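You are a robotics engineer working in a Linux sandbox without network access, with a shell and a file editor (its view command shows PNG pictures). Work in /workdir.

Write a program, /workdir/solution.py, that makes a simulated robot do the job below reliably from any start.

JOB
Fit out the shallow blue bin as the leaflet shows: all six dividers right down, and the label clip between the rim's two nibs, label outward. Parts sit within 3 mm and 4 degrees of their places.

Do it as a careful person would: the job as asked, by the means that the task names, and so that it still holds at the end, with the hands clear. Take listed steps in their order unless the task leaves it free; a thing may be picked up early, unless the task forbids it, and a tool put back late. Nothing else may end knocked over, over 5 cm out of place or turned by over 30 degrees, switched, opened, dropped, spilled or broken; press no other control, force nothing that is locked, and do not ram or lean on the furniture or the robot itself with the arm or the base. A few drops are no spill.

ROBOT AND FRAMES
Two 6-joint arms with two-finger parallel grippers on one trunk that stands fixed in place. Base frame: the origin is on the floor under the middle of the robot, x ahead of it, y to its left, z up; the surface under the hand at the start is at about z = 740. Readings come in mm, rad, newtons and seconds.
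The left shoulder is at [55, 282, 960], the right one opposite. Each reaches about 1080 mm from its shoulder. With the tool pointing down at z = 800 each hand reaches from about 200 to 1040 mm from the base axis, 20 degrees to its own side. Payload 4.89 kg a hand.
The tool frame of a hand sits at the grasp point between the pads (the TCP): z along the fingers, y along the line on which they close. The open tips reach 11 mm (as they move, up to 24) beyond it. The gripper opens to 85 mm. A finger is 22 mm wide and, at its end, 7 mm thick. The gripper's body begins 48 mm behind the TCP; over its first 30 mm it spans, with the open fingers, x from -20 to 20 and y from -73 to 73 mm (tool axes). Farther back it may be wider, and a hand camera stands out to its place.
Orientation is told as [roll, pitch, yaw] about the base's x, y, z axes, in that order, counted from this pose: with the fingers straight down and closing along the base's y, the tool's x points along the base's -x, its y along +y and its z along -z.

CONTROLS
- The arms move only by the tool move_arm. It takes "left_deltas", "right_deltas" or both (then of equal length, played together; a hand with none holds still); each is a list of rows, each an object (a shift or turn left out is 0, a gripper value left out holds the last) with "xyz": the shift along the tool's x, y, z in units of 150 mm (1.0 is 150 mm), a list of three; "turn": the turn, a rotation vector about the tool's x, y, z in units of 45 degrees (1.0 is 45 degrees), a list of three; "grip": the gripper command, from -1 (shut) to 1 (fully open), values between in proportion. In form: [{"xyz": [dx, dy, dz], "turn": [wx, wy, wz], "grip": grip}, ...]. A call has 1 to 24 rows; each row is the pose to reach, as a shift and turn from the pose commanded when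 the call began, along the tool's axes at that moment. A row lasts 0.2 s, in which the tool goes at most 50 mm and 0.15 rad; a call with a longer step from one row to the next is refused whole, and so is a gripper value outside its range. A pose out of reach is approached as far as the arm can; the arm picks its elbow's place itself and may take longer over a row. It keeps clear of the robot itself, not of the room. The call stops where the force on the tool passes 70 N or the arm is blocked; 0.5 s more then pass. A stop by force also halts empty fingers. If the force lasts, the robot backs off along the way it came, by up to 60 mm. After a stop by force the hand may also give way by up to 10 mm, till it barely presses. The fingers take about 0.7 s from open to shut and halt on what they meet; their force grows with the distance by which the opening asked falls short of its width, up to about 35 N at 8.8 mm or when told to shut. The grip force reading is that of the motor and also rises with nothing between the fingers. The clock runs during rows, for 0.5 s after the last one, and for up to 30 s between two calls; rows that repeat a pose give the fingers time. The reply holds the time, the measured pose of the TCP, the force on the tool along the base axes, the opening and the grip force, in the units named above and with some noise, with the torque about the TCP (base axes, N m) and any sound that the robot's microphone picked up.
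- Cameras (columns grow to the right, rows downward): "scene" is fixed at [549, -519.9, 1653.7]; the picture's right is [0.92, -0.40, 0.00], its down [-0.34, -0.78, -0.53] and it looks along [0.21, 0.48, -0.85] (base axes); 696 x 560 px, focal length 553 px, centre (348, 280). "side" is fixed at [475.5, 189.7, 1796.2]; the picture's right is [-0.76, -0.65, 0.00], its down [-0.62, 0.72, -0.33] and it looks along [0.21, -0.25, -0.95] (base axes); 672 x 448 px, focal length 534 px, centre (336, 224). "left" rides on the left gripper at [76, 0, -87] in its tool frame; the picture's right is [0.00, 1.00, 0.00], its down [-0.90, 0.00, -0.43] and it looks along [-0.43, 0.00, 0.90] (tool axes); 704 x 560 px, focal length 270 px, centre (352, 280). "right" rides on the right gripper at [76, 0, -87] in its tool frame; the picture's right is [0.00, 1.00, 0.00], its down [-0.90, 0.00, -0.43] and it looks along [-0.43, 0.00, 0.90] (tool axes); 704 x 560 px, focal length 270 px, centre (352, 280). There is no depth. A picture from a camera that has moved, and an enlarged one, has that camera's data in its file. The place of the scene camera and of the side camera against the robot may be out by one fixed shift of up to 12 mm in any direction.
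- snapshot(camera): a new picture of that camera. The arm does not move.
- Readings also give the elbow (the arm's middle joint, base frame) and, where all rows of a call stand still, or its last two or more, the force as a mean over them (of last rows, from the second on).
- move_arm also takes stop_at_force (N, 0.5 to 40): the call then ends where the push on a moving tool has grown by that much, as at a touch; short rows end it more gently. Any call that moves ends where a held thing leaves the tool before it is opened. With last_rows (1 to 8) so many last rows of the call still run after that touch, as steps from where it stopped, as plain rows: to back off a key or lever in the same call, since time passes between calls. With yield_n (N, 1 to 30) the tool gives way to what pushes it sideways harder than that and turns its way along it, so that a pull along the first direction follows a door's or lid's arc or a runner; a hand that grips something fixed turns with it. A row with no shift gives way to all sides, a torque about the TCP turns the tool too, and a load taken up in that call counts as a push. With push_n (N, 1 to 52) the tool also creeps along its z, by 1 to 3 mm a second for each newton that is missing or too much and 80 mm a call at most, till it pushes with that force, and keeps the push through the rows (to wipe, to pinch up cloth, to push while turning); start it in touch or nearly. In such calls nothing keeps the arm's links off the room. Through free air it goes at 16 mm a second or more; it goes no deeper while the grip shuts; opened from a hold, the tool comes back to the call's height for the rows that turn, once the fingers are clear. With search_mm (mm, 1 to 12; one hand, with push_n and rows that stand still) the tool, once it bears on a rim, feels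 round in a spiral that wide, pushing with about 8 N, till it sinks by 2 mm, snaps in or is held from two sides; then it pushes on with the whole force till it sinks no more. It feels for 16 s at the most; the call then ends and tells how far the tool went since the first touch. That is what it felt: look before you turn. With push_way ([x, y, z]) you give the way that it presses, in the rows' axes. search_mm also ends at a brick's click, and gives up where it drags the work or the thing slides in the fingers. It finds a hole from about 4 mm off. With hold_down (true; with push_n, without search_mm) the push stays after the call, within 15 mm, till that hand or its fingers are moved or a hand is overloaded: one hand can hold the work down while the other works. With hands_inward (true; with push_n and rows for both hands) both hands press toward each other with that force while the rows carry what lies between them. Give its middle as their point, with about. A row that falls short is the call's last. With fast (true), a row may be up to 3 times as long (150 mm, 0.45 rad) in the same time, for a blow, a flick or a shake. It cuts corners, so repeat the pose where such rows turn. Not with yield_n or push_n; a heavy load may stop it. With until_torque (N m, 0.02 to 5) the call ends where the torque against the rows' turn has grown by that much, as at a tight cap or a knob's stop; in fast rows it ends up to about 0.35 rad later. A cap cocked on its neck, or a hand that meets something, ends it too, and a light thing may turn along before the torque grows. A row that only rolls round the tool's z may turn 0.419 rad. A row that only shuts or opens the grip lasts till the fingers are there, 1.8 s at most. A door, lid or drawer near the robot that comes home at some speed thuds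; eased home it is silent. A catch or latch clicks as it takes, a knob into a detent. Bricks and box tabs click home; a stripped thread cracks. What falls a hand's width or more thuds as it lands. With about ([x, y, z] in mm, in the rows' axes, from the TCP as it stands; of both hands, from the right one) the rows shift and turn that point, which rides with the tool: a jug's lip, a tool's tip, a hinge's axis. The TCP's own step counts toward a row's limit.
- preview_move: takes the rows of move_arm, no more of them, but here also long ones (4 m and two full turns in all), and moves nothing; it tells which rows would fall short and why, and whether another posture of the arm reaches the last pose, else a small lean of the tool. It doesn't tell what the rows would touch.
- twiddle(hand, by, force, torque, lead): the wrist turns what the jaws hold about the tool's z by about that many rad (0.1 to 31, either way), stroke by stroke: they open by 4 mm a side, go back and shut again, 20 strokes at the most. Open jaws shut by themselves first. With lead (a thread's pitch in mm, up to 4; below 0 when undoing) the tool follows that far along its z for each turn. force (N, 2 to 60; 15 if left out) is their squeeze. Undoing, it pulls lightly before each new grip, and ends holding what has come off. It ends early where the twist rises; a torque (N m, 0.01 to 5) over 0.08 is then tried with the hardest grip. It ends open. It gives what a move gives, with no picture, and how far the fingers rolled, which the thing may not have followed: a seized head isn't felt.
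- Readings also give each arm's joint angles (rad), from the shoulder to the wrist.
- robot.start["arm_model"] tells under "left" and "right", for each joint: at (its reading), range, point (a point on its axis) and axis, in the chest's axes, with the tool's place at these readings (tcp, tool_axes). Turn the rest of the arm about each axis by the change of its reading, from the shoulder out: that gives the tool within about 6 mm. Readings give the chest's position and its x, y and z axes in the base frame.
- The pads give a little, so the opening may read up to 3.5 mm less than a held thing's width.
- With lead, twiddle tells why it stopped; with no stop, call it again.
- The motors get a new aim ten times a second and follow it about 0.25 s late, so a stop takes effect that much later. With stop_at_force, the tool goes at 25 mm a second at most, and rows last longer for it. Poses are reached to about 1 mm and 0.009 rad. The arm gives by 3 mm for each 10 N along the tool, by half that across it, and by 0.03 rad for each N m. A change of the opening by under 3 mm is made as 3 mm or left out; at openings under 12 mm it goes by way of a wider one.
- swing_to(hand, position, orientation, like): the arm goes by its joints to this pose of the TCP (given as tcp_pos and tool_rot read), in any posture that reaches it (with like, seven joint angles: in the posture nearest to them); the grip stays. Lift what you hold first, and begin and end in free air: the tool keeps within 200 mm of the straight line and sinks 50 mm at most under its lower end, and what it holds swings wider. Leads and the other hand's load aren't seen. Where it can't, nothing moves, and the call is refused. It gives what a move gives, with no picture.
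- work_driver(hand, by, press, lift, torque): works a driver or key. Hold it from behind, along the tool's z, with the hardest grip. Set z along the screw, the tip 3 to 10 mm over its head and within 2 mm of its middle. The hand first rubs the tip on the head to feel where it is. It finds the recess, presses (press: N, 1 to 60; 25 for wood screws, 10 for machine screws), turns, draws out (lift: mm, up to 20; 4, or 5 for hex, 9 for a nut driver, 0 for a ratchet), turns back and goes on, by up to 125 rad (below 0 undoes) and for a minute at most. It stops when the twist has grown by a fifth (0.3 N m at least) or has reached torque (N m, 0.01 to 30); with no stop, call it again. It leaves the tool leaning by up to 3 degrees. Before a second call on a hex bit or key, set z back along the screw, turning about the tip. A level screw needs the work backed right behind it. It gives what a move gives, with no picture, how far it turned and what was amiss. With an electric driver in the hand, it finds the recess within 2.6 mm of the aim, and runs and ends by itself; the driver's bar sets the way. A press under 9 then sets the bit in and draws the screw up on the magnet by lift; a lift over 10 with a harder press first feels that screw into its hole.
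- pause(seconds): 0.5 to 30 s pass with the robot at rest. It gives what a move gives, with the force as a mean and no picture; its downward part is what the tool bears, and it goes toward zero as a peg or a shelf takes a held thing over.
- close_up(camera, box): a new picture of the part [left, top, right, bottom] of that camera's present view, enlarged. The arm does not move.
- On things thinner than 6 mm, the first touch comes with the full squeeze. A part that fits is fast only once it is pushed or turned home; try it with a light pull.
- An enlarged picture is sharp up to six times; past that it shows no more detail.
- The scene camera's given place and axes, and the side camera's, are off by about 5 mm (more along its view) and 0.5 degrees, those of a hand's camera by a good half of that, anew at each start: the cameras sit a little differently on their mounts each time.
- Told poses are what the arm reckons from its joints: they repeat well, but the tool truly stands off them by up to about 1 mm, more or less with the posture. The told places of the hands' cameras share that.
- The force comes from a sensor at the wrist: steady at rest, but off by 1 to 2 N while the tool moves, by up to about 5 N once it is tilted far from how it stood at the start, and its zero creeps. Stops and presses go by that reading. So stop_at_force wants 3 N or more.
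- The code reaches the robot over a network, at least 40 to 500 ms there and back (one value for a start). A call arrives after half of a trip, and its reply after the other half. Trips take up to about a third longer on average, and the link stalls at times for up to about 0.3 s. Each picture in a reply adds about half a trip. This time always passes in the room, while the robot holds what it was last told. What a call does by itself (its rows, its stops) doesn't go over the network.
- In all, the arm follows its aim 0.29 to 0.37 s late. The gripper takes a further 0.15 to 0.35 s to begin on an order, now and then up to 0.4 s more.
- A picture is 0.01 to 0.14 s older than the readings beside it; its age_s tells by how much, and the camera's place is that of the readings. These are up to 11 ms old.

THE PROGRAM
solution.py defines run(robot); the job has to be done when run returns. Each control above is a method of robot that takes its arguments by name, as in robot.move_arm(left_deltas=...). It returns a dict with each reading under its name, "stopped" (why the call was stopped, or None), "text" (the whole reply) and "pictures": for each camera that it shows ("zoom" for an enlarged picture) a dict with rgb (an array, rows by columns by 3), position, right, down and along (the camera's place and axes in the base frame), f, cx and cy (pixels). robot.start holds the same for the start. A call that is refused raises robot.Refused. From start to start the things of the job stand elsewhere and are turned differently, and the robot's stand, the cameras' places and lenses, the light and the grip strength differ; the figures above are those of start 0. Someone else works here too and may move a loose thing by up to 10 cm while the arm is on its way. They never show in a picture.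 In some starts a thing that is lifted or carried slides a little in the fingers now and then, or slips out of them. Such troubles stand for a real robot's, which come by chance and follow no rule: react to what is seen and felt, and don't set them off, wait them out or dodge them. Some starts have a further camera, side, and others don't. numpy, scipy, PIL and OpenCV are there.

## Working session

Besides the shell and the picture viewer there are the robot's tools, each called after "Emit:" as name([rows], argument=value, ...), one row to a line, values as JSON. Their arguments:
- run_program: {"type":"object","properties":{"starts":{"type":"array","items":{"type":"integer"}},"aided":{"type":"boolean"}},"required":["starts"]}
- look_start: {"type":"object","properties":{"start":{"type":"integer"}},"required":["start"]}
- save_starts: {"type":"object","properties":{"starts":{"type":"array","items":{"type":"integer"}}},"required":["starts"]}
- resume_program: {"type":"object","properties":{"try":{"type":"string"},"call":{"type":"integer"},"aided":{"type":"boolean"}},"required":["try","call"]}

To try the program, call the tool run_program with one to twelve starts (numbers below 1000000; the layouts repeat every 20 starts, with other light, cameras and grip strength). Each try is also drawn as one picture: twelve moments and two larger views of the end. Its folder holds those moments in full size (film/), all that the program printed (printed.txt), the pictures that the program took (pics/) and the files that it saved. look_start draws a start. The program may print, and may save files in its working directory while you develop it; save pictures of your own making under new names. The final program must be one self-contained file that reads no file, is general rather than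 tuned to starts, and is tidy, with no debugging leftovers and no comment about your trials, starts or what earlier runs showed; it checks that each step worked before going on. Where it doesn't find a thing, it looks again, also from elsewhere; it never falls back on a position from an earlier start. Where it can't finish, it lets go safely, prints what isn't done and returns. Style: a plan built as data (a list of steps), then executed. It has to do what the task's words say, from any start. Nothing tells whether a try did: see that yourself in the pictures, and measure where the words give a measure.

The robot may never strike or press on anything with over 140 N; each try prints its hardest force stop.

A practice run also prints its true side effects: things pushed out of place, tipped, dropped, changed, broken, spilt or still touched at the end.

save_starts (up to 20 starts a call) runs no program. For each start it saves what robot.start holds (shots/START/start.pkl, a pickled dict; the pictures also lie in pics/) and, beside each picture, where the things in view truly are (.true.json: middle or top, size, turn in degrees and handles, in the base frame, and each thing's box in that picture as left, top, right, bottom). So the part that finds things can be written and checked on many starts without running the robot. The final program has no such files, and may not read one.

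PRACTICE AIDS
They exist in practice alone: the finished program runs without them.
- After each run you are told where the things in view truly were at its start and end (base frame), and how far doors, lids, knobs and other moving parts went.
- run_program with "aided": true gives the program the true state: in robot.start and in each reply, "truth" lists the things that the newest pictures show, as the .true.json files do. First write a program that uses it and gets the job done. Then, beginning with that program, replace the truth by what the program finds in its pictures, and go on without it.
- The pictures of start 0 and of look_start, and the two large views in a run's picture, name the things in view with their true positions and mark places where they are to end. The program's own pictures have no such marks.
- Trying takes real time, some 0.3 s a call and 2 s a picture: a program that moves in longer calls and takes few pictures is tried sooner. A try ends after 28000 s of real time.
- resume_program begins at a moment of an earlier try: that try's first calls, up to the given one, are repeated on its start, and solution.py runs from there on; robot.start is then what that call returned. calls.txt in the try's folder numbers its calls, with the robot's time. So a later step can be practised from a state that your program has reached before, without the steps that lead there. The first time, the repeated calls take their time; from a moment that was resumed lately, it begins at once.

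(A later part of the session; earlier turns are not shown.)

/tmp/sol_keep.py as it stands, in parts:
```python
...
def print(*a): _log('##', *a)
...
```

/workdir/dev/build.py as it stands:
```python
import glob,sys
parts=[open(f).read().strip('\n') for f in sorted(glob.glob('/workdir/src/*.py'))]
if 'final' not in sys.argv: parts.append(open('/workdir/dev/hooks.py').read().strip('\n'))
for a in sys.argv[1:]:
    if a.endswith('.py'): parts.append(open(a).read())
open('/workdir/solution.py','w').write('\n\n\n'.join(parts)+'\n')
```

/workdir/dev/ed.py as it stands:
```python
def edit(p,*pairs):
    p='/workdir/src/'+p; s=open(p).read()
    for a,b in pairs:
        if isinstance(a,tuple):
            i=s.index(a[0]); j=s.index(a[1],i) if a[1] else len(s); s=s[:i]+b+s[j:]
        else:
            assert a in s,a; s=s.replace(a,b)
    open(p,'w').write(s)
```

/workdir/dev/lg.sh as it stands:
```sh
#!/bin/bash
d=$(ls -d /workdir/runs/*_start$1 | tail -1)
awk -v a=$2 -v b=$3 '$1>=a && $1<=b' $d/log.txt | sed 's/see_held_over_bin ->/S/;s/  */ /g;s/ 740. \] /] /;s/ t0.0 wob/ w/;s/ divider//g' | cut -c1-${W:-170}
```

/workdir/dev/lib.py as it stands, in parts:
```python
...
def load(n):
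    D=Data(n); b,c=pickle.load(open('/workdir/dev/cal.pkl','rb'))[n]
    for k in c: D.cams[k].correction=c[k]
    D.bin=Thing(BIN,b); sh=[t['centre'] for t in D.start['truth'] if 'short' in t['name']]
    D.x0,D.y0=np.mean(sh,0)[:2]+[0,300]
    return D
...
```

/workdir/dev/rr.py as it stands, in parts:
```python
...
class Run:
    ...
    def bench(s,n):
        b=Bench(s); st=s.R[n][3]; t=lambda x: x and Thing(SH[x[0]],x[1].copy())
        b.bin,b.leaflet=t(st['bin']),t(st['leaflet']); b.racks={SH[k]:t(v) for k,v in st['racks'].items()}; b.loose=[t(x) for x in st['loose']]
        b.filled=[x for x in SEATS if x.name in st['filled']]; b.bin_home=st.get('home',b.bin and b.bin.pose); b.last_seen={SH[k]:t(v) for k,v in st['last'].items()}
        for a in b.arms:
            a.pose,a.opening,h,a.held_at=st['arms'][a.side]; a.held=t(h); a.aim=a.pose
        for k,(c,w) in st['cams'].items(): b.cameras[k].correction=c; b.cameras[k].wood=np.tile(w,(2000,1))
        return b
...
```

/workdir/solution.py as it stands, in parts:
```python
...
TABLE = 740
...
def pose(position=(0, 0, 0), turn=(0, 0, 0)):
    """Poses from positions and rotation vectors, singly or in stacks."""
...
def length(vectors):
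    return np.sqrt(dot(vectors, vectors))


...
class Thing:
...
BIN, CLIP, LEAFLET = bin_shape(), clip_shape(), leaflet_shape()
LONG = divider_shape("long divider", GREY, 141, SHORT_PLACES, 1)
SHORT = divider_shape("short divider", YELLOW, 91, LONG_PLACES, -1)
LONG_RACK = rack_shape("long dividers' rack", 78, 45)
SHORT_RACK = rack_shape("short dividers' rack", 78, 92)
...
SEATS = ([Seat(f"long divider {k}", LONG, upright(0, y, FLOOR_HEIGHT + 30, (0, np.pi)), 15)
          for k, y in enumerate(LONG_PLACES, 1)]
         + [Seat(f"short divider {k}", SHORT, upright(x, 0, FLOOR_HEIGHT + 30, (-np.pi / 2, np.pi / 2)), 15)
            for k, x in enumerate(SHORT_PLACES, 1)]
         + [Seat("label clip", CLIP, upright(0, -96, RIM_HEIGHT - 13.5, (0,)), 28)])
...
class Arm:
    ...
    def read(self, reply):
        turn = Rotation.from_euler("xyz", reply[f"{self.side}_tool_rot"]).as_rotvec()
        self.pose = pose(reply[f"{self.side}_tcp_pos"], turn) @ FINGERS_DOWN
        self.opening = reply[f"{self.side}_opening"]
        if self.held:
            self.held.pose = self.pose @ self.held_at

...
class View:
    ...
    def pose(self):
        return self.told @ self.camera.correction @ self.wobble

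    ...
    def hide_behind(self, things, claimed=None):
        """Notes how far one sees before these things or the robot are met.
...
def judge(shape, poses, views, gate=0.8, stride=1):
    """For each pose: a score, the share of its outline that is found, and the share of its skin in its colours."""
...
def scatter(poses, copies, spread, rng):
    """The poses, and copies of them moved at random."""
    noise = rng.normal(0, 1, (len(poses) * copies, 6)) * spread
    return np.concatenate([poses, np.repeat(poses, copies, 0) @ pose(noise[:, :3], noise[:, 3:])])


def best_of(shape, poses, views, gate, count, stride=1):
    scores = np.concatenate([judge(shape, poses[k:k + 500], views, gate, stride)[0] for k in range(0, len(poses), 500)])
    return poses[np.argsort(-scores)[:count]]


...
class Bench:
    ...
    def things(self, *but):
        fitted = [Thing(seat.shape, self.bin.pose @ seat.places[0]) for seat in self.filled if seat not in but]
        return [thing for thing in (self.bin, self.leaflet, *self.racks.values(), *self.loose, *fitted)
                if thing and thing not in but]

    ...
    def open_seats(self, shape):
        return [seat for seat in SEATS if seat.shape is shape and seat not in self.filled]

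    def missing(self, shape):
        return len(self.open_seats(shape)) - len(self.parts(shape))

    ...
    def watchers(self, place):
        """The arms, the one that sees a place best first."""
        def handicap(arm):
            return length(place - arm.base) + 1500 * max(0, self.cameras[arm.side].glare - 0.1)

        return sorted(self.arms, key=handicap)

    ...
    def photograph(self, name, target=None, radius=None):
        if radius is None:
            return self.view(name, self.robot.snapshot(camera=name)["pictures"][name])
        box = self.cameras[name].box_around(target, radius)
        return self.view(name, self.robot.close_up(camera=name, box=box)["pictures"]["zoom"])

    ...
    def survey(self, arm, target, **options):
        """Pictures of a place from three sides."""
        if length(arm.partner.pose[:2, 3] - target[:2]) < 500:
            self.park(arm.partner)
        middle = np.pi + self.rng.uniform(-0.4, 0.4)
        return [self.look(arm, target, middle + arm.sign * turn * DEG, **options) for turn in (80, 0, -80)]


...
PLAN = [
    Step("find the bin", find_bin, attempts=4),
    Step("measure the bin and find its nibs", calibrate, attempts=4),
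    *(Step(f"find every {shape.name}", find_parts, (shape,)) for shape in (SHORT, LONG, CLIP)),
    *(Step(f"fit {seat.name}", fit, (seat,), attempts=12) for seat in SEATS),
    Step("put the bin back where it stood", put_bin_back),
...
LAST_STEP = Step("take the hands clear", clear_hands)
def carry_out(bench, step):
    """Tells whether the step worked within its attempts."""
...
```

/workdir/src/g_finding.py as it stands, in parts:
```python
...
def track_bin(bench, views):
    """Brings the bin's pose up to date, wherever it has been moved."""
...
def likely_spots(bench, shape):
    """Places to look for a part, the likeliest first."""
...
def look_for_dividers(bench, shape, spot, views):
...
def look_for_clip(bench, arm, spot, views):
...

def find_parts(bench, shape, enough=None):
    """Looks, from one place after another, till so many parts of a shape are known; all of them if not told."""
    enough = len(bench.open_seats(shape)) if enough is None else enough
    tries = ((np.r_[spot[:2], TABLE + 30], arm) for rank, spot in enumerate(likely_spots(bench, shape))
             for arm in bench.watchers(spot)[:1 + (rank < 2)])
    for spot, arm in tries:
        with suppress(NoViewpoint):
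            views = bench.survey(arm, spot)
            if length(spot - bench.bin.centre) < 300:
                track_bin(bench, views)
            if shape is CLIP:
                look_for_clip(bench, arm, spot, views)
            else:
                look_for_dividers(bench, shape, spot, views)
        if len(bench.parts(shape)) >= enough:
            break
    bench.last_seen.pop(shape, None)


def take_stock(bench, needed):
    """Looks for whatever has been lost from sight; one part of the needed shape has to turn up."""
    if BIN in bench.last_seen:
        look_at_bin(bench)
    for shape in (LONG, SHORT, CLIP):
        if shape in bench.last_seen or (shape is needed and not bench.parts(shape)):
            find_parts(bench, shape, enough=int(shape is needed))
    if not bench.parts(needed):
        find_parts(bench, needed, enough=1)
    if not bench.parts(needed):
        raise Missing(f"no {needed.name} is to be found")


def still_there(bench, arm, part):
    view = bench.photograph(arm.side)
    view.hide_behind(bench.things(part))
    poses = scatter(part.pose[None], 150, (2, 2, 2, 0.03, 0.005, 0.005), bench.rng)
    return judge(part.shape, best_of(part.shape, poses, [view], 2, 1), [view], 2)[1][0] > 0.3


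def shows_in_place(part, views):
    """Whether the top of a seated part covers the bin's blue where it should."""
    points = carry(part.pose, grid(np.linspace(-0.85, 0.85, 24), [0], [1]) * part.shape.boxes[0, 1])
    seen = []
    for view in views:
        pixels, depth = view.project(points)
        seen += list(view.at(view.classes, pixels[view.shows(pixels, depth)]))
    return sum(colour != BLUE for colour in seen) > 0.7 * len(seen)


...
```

View /workdir/runs/022_start165/probe.png

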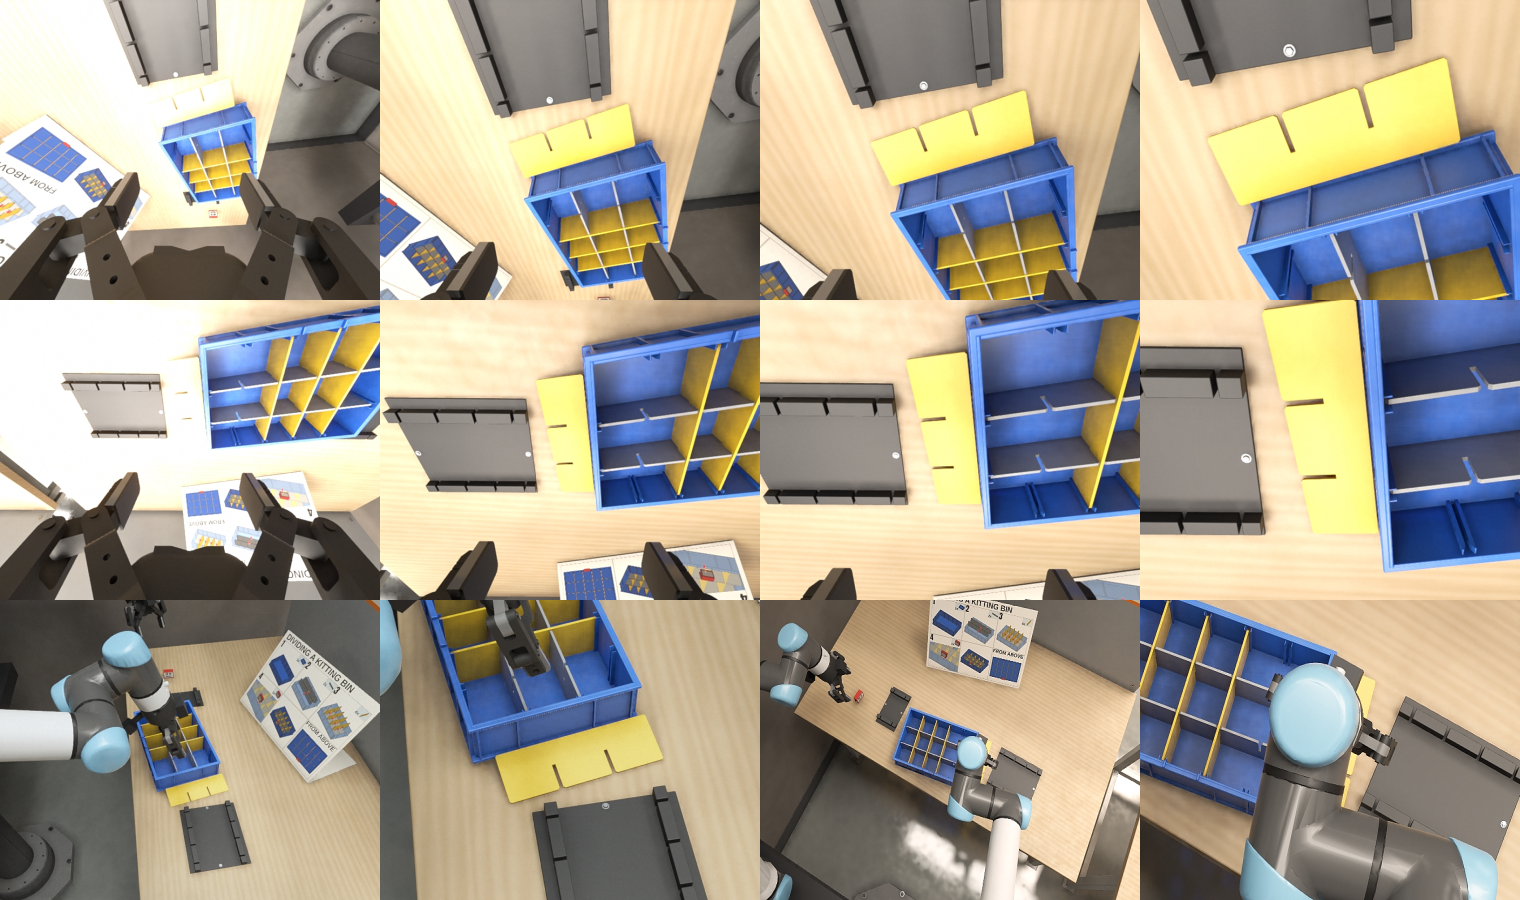

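```bash
cd /workdir && cat > /tmp/e7.py <<'EOF'
import sys; sys.path.insert(0,'/workdir/dev')
from ed import edit
edit('g_finding.py',
 (('def find_parts(', 'def take_stock('), '''def look_round(bench, shape, arm, spot):
    """Looks for parts about a spot: in wide pictures, then in close-ups, which glare does not wash out."""
    for radius in (None, 220):
        views = bench.survey(arm, spot, radius=radius)
        if radius is None and length(spot - bench.bin.centre) < 300:
            track_bin(bench, views)
        if shape is CLIP:
            look_for_clip(bench, arm, spot, views)
        else:
            look_for_dividers(bench, shape, spot, views)
        if not bench.missing(shape):
            return


def find_parts(bench, shape, enough=None):
    """Looks, from one place after another, till so many parts of a shape are known; all of them if not told."""
    enough = len(bench.open_seats(shape)) if enough is None else enough
    for rank, spot in enumerate(likely_spots(bench, shape)):
        for arm in bench.watchers(spot)[:1 + (rank < 2)]:
            with suppress(NoViewpoint):
                look_round(bench, shape, arm, np.r_[spot[:2], TABLE + 30])
            if not bench.missing(shape):
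                break
        if len(bench.parts(shape)) >= enough:
            break
    bench.last_seen.pop(shape, None)


'''),
 (('def still_there(', 'def shows_in_place('), '''def still_there(bench, arm, part):
    poses = scatter(part.pose[None], 150, (2, 2, 2, 0.03, 0.005, 0.005), bench.rng)
    for radius in (None, 70):
        view = bench.photograph(arm.side, part.centre, radius)
        view.hide_behind(bench.things(part))
        if judge(part.shape, best_of(part.shape, poses, [view], 2, 1), [view], 2)[1][0] > 0.3:
            return True
    return False


'''))
EOF
python /tmp/e7.py && cat > dev/mkresume.sh <<'EOF'
#!/bin/bash
# usage: mkresume.sh RUNFOLDER CALL  -> solution.py that restores the bench from the record and goes on
cat > /tmp/res.py <<EOT
def _run(robot):
    f = open('/workdir/runs/$1/rec.pkl', 'rb'); R = []
    while len(R) < $2 + 2:
        r = _pk.load(f)
        if not (isinstance(r, tuple) and isinstance(r[2], str)): R.append(r)
    now = robot.start; robot.start = R[0]; b = Bench(robot); st = R[$2 + 1][3]
    SH = {s.name: s for s in (BIN, LEAFLET, LONG, SHORT, CLIP, LONG_RACK, SHORT_RACK)}; t = lambda x: x and Thing(SH[x[0]], x[1].copy())
    b.bin, b.leaflet = t(st['bin']), t(st['leaflet']); b.racks = {SH[k]: t(v) for k, v in st['racks'].items()}; b.loose = [t(x) for x in st['loose']]
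    b.filled = [x for x in SEATS if x.name in st['filled']]; b.bin_home = st['home']; b.last_seen = {SH[k]: t(v) for k, v in st['last'].items()}
    for a in b.arms:
        _, _, h, a.held_at = st['arms'][a.side]; a.held = t(h); a.read(now); a.aim = a.pose; a.asked_opening = 0
    for k, (c, w) in st['cams'].items(): b.cameras[k].correction = c; b.cameras[k].wood = np.tile(w, (2000, 1))
    for step in PLAN[5 + len(b.filled):] + [LAST_STEP]:
        if not carry_out(b, step): print('FAILED', step.aim); break
EOT
cd /workdir && python dev/build.py /tmp/res.py
EOF
chmod +x dev/mkresume.sh; dev/mkresume.sh 020_start165 146; sed -n '145,148p' runs/020_start165/calls.txt | cut -c1-150
```

```text
145 310.6 s move_arm
146 313.4 s move_arm
147 317.4 s move_arm
148 321.6 s move_arm
```

Emit:
resume_program(try="020_start165", call=146)

```text
start 165: the program ran to its end; ended at 773 s after 209 calls; force stops 0; side effects: none; picture: runs/023_start165/film.png
truly, at the start (base frame, mm): shallow kitting bin middle [750.0, 25.0, 778.0], turned -81.0 degrees; long divider middle [803.0, 333.0, 770.0], turned 3.0 degrees; long divider middle [810.0, 242.0, 774.0], turned 0.0 degrees; short divider middle [810.0, -225.0, 774.0], turned 0.0 degrees; short divider middle [810.0, -275.0, 774.0], turned 0.0 degrees; short divider middle [810.0, -325.0, 774.0], turned 0.0 degrees; short divider middle [810.0, -375.0, 774.0], turned 0.0 degrees; label clip middle [779.0, 425.0, 756.0], turned -5.0 degrees
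truly, at the end (base frame, mm): shallow kitting bin middle [749.0, 24.0, 778.0], turned -81.0 degrees; long divider middle [780.0, 29.0, 774.0], turned -81.0 degrees; long divider middle [719.0, 20.0, 774.0], turned -81.0 degrees; short divider middle [736.0, 109.0, 774.0], turned 8.0 degrees; short divider middle [762.0, -60.0, 774.0], turned -171.0 degrees; short divider middle [745.0, 53.0, 774.0], turned 9.0 degrees; short divider middle [754.0, -3.0, 774.0], turned 9.0 degrees; label clip middle [654.0, 10.0, 799.0], turned -82.0 degrees
```

```bash
cd /workdir && W=140 dev/lg.sh 165 0 300 | grep -E "##|find_div|drag|grasp_thing|hand_over|cpu"; python dev/build.py
```

```text
 7 find_dividers -> () 0.78/0.94 0.45/1.00
 14 find_dividers -> (short[ 794. -149.2 748.9] y8.7 t77.6) 0.85/1.00 0.86/1.00
 14 grasp_thing (short[ 810.6 -324.6 774. ] y-0.1 t0.0, right, G([ 0. 0. 22.2] z[0.0, 0.0, -1.0] w3 o23 c-0.03))
 38 grasp_thing (short[ 810.3 -374.2 774. ] y-0.2 t0.0, right, G([ 0. 0. 22.2] z[0.0, 0.0, -1.0] w3 o23 c-0.03))
 59 ## fit short 3: the short did not go right down
 77 drag_clear (short[ 794. -149.2 748.9] y8.7 t77.6)
 82 ## fit short 4: the short lay where no hand could grip it
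 90 find_dividers -> () 0.79/0.89 0.31/0.48
 97 find_dividers -> (short[ 917. -130.4 748.1] y-170.8 t77.4) 0.86/1.00 0.85/1.00
 97 grasp_thing (short[ 917. -130.4 748.2] y-170.8 t77.4, right, G([15.3 12.8 2. ] z[-0.0, -0.98, -0.17] w59 o71 c1.48))
105 hand_over (right, short 4)
106 ## fit short 4: the short slipped out of the fingers
112 find_dividers -> () 0.90/0.81 0.45/0.66
119 find_dividers -> (short[ 861.8 -173. 745.3] y-165.8 t93.1) 0.88/1.00 0.88/1.00
119 grasp_thing (short[ 861.8 -173. 745.3] y-165.8 t93.1, right, G([-46. 17.9 0. ] z[-0.0, -1.0, 0.0] w60 o72 c1.42))
126 hand_over (right, short 4)
158 ## fit short 4: the short did not enter its place
175 grasp_thing (label[779.6 424.8 756.5] y-4.9 t0.0, left, G([ 0. 0. 12.7] z[0.0, 0.0, -1.0] w17 o37 c-0.02))
209 cpu 46 s, 397 MB
```

Emit:
run_program(starts=[176,177,178,179,180,181,182,183,184,185,186,187])

```text
start 176: the program ran to its end; ended at 458 s after 241 calls; force stops 0; side effects: none; picture: runs/024_start176/film.png
truly, at the start (base frame, mm): shallow kitting bin middle [803.0, 130.0, 778.0], turned -78.0 degrees; long divider middle [759.0, 484.0, 770.0], turned 15.0 degrees; long divider middle [879.0, 329.0, 770.0], turned 3.0 degrees; short divider middle [810.0, -75.0, 774.0], turned 0.0 degrees; short divider middle [810.0, -125.0, 774.0], turned 0.0 degrees; short divider middle [810.0, -175.0, 774.0], turned 0.0 degrees; short divider middle [810.0, -225.0, 774.0], turned 0.0 degrees; label clip middle [741.0, 564.0, 756.0], turned 91.0 degrees
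truly, at the end (base frame, mm): shallow kitting bin middle [805.0, 131.0, 778.0], turned -78.0 degrees; long divider middle [775.0, 124.0, 774.0], turned -78.0 degrees; long divider middle [836.0, 137.0, 774.0], turned -78.0 degrees; short divider middle [788.0, 214.0, 774.0], turned 12.0 degrees; short divider middle [800.0, 159.0, 774.0], turned 12.0 degrees; short divider middle [812.0, 103.0, 774.0], turned -168.0 degrees; short divider middle [823.0, 48.0, 774.0], turned 12.0 degrees; label clip middle [711.0, 111.0, 799.0], turned -79.0 degrees

start 177: the program ran to its end; ended at 515 s after 245 calls; force stops 0; side effects: none; picture: runs/024_start177/film.png
truly, at the start (base frame, mm): shallow kitting bin middle [825.0, 32.0, 778.0], turned 80.0 degrees; long divider middle [810.0, 298.0, 774.0], turned 0.0 degrees; long divider middle [810.0, 242.0, 774.0], turned 0.0 degrees; short divider middle [810.0, -225.0, 774.0], turned 0.0 degrees; short divider middle [810.0, -275.0, 774.0], turned 0.0 degrees; short divider middle [810.0, -325.0, 774.0], turned 0.0 degrees; short divider middle [810.0, -375.0, 774.0], turned 0.0 degrees; label clip middle [796.0, 396.0, 756.0], turned -73.0 degrees
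truly, at the end (base frame, mm): shallow kitting bin middle [828.0, 33.0, 778.0], turned 103.0 degrees; long divider middle [798.0, 26.0, 774.0], turned 103.0 degrees; long divider middle [859.0, 40.0, 774.0], turned -77.0 degrees; short divider middle [848.0, -50.0, 774.0], turned 13.0 degrees; short divider middle [835.0, 5.0, 774.0], turned 13.0 degrees; short divider middle [822.0, 61.0, 774.0], turned 13.0 degrees; short divider middle [810.0, 117.0, 774.0], turned 13.0 degrees; label clip middle [922.0, 54.0, 799.0], turned 103.0 degrees

start 178: the program ran to its end; ended at 464 s after 224 calls; force stops 0; side effects: none; picture: runs/024_start178/film.png
truly, at the start (base frame, mm): shallow kitting bin middle [734.0, -77.0, 778.0], turned 89.0 degrees; long divider middle [674.0, 145.0, 770.0], turned -1.0 degrees; long divider middle [710.0, 192.0, 774.0], turned 0.0 degrees; short divider middle [710.0, -275.0, 774.0], turned 0.0 degrees; short divider middle [710.0, -325.0, 774.0], turned 0.0 degrees; short divider middle [710.0, -375.0, 774.0], turned 0.0 degrees; short divider middle [710.0, -425.0, 774.0], turned 0.0 degrees; label clip middle [794.0, 356.0, 756.0], turned 114.0 degrees
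truly, at the end (base frame, mm): shallow kitting bin middle [735.0, -77.0, 778.0], turned 89.0 degrees; long divider middle [766.0, -78.0, 774.0], turned 89.0 degrees; long divider middle [704.0, -77.0, 774.0], turned 89.0 degrees; short divider middle [733.0, -162.0, 774.0], turned -1.0 degrees; short divider middle [734.0, -105.0, 774.0], turned -1.0 degrees; short divider middle [736.0, -49.0, 774.0], turned -1.0 degrees; short divider middle [736.0, 8.0, 774.0], turned -1.0 degrees; label clip middle [831.0, -79.0, 799.0], turned 89.0 degrees

start 179: the program ran to its end; ended at 517 s after 242 calls; force stops 0; side effects: none; picture: runs/024_start179/film.png
truly, at the start (base frame, mm): shallow kitting bin middle [691.0, 118.0, 778.0], turned -138.0 degrees; long divider middle [698.0, 435.0, 770.0], turned -5.0 degrees; long divider middle [660.0, 342.0, 774.0], turned 0.0 degrees; short divider middle [660.0, -125.0, 774.0], turned 0.0 degrees; short divider middle [660.0, -175.0, 774.0], turned 0.0 degrees; short divider middle [660.0, -225.0, 774.0], turned 0.0 degrees; short divider middle [660.0, -275.0, 774.0], turned 0.0 degrees; label clip middle [697.0, 541.0, 756.0], turned -155.0 degrees
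truly, at the end (base frame, mm): shallow kitting bin middle [666.0, 91.0, 778.0], turned -138.0 degrees; long divider middle [686.0, 69.0, 774.0], turned 42.0 degrees; long divider middle [645.0, 114.0, 774.0], turned 42.0 degrees; short divider middle [728.0, 149.0, 774.0], turned -48.0 degrees; short divider middle [687.0, 111.0, 774.0], turned -48.0 degrees; short divider middle [645.0, 73.0, 774.0], turned -48.0 degrees; short divider middle [602.0, 34.0, 774.0], turned -48.0 degrees; label clip middle [600.0, 162.0, 799.0], turned -138.0 degrees

start 180: the program ran to its end; ended at 519 s after 268 calls; force stops 0; side effects: none; picture: runs/024_start180/film.png
truly, at the start (base frame, mm): shallow kitting bin middle [764.0, 69.0, 778.0], turned 167.0 degrees; long divider middle [742.0, 244.0, 770.0], turned -2.0 degrees; long divider middle [760.0, 292.0, 774.0], turned 0.0 degrees; short divider middle [760.0, -175.0, 774.0], turned 0.0 degrees; short divider middle [760.0, -225.0, 774.0], turned 0.0 degrees; short divider middle [760.0, -275.0, 774.0], turned 0.0 degrees; short divider middle [760.0, -325.0, 774.0], turned 0.0 degrees; label clip middle [681.0, 415.0, 756.0], turned 86.0 degrees
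truly, at the end (base frame, mm): shallow kitting bin middle [764.0, 68.0, 778.0], turned 167.0 degrees; long divider middle [771.0, 99.0, 774.0], turned -13.0 degrees; long divider middle [757.0, 38.0, 774.0], turned -13.0 degrees; short divider middle [847.0, 49.0, 774.0], turned -103.0 degrees; short divider middle [791.0, 62.0, 774.0], turned 77.0 degrees; short divider middle [736.0, 74.0, 774.0], turned 77.0 degrees; short divider middle [681.0, 87.0, 774.0], turned 77.0 degrees; label clip middle [785.0, 162.0, 799.0], turned 167.0 degrees

start 181: the program ran to its end; ended at 742 s after 332 calls; force stops 0; side effects: none; picture: runs/024_start181/film.png
truly, at the start (base frame, mm): shallow kitting bin middle [855.0, 113.0, 778.0], turned 25.0 degrees; long divider middle [888.0, 426.0, 770.0], turned -6.0 degrees; long divider middle [860.0, 342.0, 774.0], turned 0.0 degrees; short divider middle [860.0, -125.0, 774.0], turned 0.0 degrees; short divider middle [860.0, -175.0, 774.0], turned 0.0 degrees; short divider middle [860.0, -225.0, 774.0], turned 0.0 degrees; short divider middle [860.0, -275.0, 774.0], turned 0.0 degrees; label clip middle [697.0, 408.0, 756.0], turned 158.0 degrees
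truly, at the end (base frame, mm): shallow kitting bin middle [855.0, 109.0, 778.0], turned 24.0 degrees; long divider middle [843.0, 137.0, 774.0], turned 24.0 degrees; long divider middle [868.0, 81.0, 774.0], turned 24.0 degrees; short divider middle [777.0, 74.0, 774.0], turned 114.0 degrees; short divider middle [829.0, 97.0, 774.0], turned 114.0 degrees; short divider middle [882.0, 120.0, 774.0], turned 114.0 degrees; short divider middle [934.0, 143.0, 774.0], turned 114.0 degrees; label clip middle [894.0, 21.0, 799.0], turned 24.0 degrees

start 182: the program ran to its end; ended at 518 s after 258 calls; force stops 0; side effects: none; picture: runs/024_start182/film.png
truly, at the start (base frame, mm): shallow kitting bin middle [880.0, 67.0, 778.0], turned -45.0 degrees; long divider middle [808.0, 382.0, 770.0], turned 14.0 degrees; long divider middle [837.0, 255.0, 765.0], turned 0.0 degrees; short divider middle [860.0, -175.0, 774.0], turned 0.0 degrees; short divider middle [860.0, -225.0, 774.0], turned 0.0 degrees; short divider middle [860.0, -275.0, 774.0], turned 0.0 degrees; short divider middle [860.0, -325.0, 774.0], turned 0.0 degrees; label clip middle [791.0, 471.0, 756.0], turned 43.0 degrees
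truly, at the end (base frame, mm): shallow kitting bin middle [882.0, 66.0, 778.0], turned -45.0 degrees; long divider middle [860.0, 43.0, 774.0], turned -45.0 degrees; long divider middle [904.0, 87.0, 774.0], turned -45.0 degrees; short divider middle [822.0, 126.0, 774.0], turned 45.0 degrees; short divider middle [862.0, 86.0, 774.0], turned 45.0 degrees; short divider middle [902.0, 45.0, 774.0], turned 45.0 degrees; short divider middle [943.0, 5.0, 774.0], turned 45.0 degrees; label clip middle [814.0, -3.0, 799.0], turned -45.0 degrees

start 183: the program ran to its end; ended at 573 s after 268 calls; force stops 0; side effects: none; picture: runs/024_start183/film.png
truly, at the start (base frame, mm): shallow kitting bin middle [834.0, 37.0, 778.0], turned -2.0 degrees; long divider middle [810.0, 298.0, 774.0], turned 0.0 degrees; long divider middle [799.0, 179.0, 770.0], turned -1.0 degrees; short divider middle [810.0, -225.0, 774.0], turned 0.0 degrees; short divider middle [810.0, -275.0, 774.0], turned 0.0 degrees; short divider middle [810.0, -325.0, 774.0], turned 0.0 degrees; short divider middle [810.0, -375.0, 774.0], turned 0.0 degrees; label clip middle [825.0, 385.0, 756.0], turned 151.0 degrees
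truly, at the end (base frame, mm): shallow kitting bin middle [833.0, 39.0, 778.0], turned -25.0 degrees; long divider middle [820.0, 11.0, 774.0], turned -25.0 degrees; long divider middle [847.0, 67.0, 774.0], turned -25.0 degrees; short divider middle [756.0, 75.0, 774.0], turned 65.0 degrees; short divider middle [808.0, 51.0, 774.0], turned 65.0 degrees; short divider middle [859.0, 27.0, 774.0], turned 65.0 degrees; short divider middle [910.0, 2.0, 774.0], turned -115.0 degrees; label clip middle [793.0, -48.0, 799.0], turned -25.0 degrees

start 184: the program ran to its end; ended at 500 s after 255 calls; force stops 0; side effects: none; picture: runs/024_start184/film.png
truly, at the start (base frame, mm): shallow kitting bin middle [908.0, 114.0, 778.0], turned -179.0 degrees; long divider middle [830.0, 429.0, 770.0], turned 10.0 degrees; long divider middle [882.0, 285.0, 770.0], turned 9.0 degrees; short divider middle [860.0, -125.0, 774.0], turned 0.0 degrees; short divider middle [860.0, -175.0, 774.0], turned 0.0 degrees; short divider middle [860.0, -225.0, 774.0], turned 0.0 degrees; short divider middle [860.0, -275.0, 774.0], turned 0.0 degrees; label clip middle [740.0, 607.0, 756.0], turned -77.0 degrees
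truly, at the end (base frame, mm): shallow kitting bin middle [909.0, 112.0, 778.0], turned -180.0 degrees; long divider middle [909.0, 81.0, 774.0], turned 0.0 degrees; long divider middle [909.0, 143.0, 774.0], turned 0.0 degrees; short divider middle [994.0, 111.0, 774.0], turned 90.0 degrees; short divider middle [937.0, 111.0, 774.0], turned 90.0 degrees; short divider middle [880.0, 111.0, 774.0], turned 90.0 degrees; short divider middle [823.0, 111.0, 774.0], turned 90.0 degrees; label clip middle [909.0, 208.0, 799.0], turned -180.0 degrees

start 185: the program ran to its end; ended at 478 s after 238 calls; force stops 0; side effects: none; picture: runs/024_start185/film.png
truly, at the start (base frame, mm): shallow kitting bin middle [750.0, 25.0, 778.0], turned -81.0 degrees; long divider middle [803.0, 333.0, 770.0], turned 3.0 degrees; long divider middle [810.0, 242.0, 774.0], turned 0.0 degrees; short divider middle [810.0, -225.0, 774.0], turned 0.0 degrees; short divider middle [810.0, -275.0, 774.0], turned 0.0 degrees; short divider middle [810.0, -325.0, 774.0], turned 0.0 degrees; short divider middle [810.0, -375.0, 774.0], turned 0.0 degrees; label clip middle [779.0, 424.0, 756.0], turned -5.0 degrees
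truly, at the end (base frame, mm): shallow kitting bin middle [751.0, 25.0, 778.0], turned -81.0 degrees; long divider middle [782.0, 30.0, 774.0], turned -81.0 degrees; long divider middle [721.0, 20.0, 774.0], turned -81.0 degrees; short divider middle [738.0, 109.0, 774.0], turned 9.0 degrees; short divider middle [747.0, 53.0, 774.0], turned 9.0 degrees; short divider middle [756.0, -3.0, 774.0], turned 9.0 degrees; short divider middle [764.0, -59.0, 774.0], turned 9.0 degrees; label clip middle [657.0, 10.0, 799.0], turned -81.0 degrees

start 186: the program ran to its end; ended at 661 s after 300 calls; force stops 0; side effects: none; picture: runs/024_start186/film.png
truly, at the start (base frame, mm): shallow kitting bin middle [873.0, 84.0, 778.0], turned -143.0 degrees; long divider middle [860.0, 398.0, 774.0], turned 0.0 degrees; long divider middle [928.0, 286.0, 741.0], turned 18.0 degrees; short divider middle [860.0, -125.0, 774.0], turned 0.0 degrees; short divider middle [860.0, -175.0, 774.0], turned 0.0 degrees; short divider middle [860.0, -225.0, 774.0], turned 0.0 degrees; short divider middle [860.0, -275.0, 774.0], turned 0.0 degrees; label clip middle [827.0, 485.0, 756.0], turned -81.0 degrees
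truly, at the end (base frame, mm): shallow kitting bin middle [873.0, 85.0, 778.0], turned -142.0 degrees; long divider middle [853.0, 110.0, 774.0], turned 38.0 degrees; long divider middle [892.0, 61.0, 774.0], turned -142.0 degrees; short divider middle [940.0, 139.0, 774.0], turned -52.0 degrees; short divider middle [895.0, 103.0, 774.0], turned -52.0 degrees; short divider middle [850.0, 67.0, 774.0], turned 128.0 degrees; short divider middle [806.0, 32.0, 774.0], turned -52.0 degrees; label clip middle [813.0, 161.0, 799.0], turned -141.0 degrees

start 187: the program ran to its end; ended at 469 s after 226 calls; force stops 0; side effects: none; picture: runs/024_start187/film.png
truly, at the start (base frame, mm): shallow kitting bin middle [702.0, 75.0, 778.0], turned 12.0 degrees; long divider middle [788.0, 378.0, 770.0], turned -5.0 degrees; long divider middle [742.0, 234.0, 770.0], turned 2.0 degrees; short divider middle [710.0, -175.0, 774.0], turned 0.0 degrees; short divider middle [710.0, -225.0, 774.0], turned 0.0 degrees; short divider middle [710.0, -275.0, 774.0], turned 0.0 degrees; short divider middle [710.0, -325.0, 774.0], turned 0.0 degrees; label clip middle [598.0, 463.0, 756.0], turned -21.0 degrees
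truly, at the end (base frame, mm): shallow kitting bin middle [702.0, 75.0, 778.0], turned 12.0 degrees; long divider middle [696.0, 105.0, 774.0], turned 12.0 degrees; long divider middle [709.0, 44.0, 774.0], turned 12.0 degrees; short divider middle [619.0, 57.0, 774.0], turned -78.0 degrees; short divider middle [674.0, 69.0, 774.0], turned -78.0 degrees; short divider middle [730.0, 80.0, 774.0], turned -78.0 degrees; short divider middle [786.0, 92.0, 774.0], turned -78.0 degrees; label clip middle [722.0, -19.0, 799.0], turned 12.0 degrees
```

```bash
cd /workdir && python dev/build.py final && wc -l solution.py && echo "--long:" && grep -n '.\{121,\}' solution.py; echo "--dev:"; grep -nE "open\(|pickle|_log|imwrite|truth" solution.py; echo "--compile:"; python -c "import ast,sys; ast.parse(open('solution.py').read()); import solution; print('ok', solution.run)"; python -m pyflakes solution.py 2>/dev/null | head
```

```text
2008 solution.py
--long:
--dev:
--compile:
ok <function run at 0x7f2b2a6e31a0>
```

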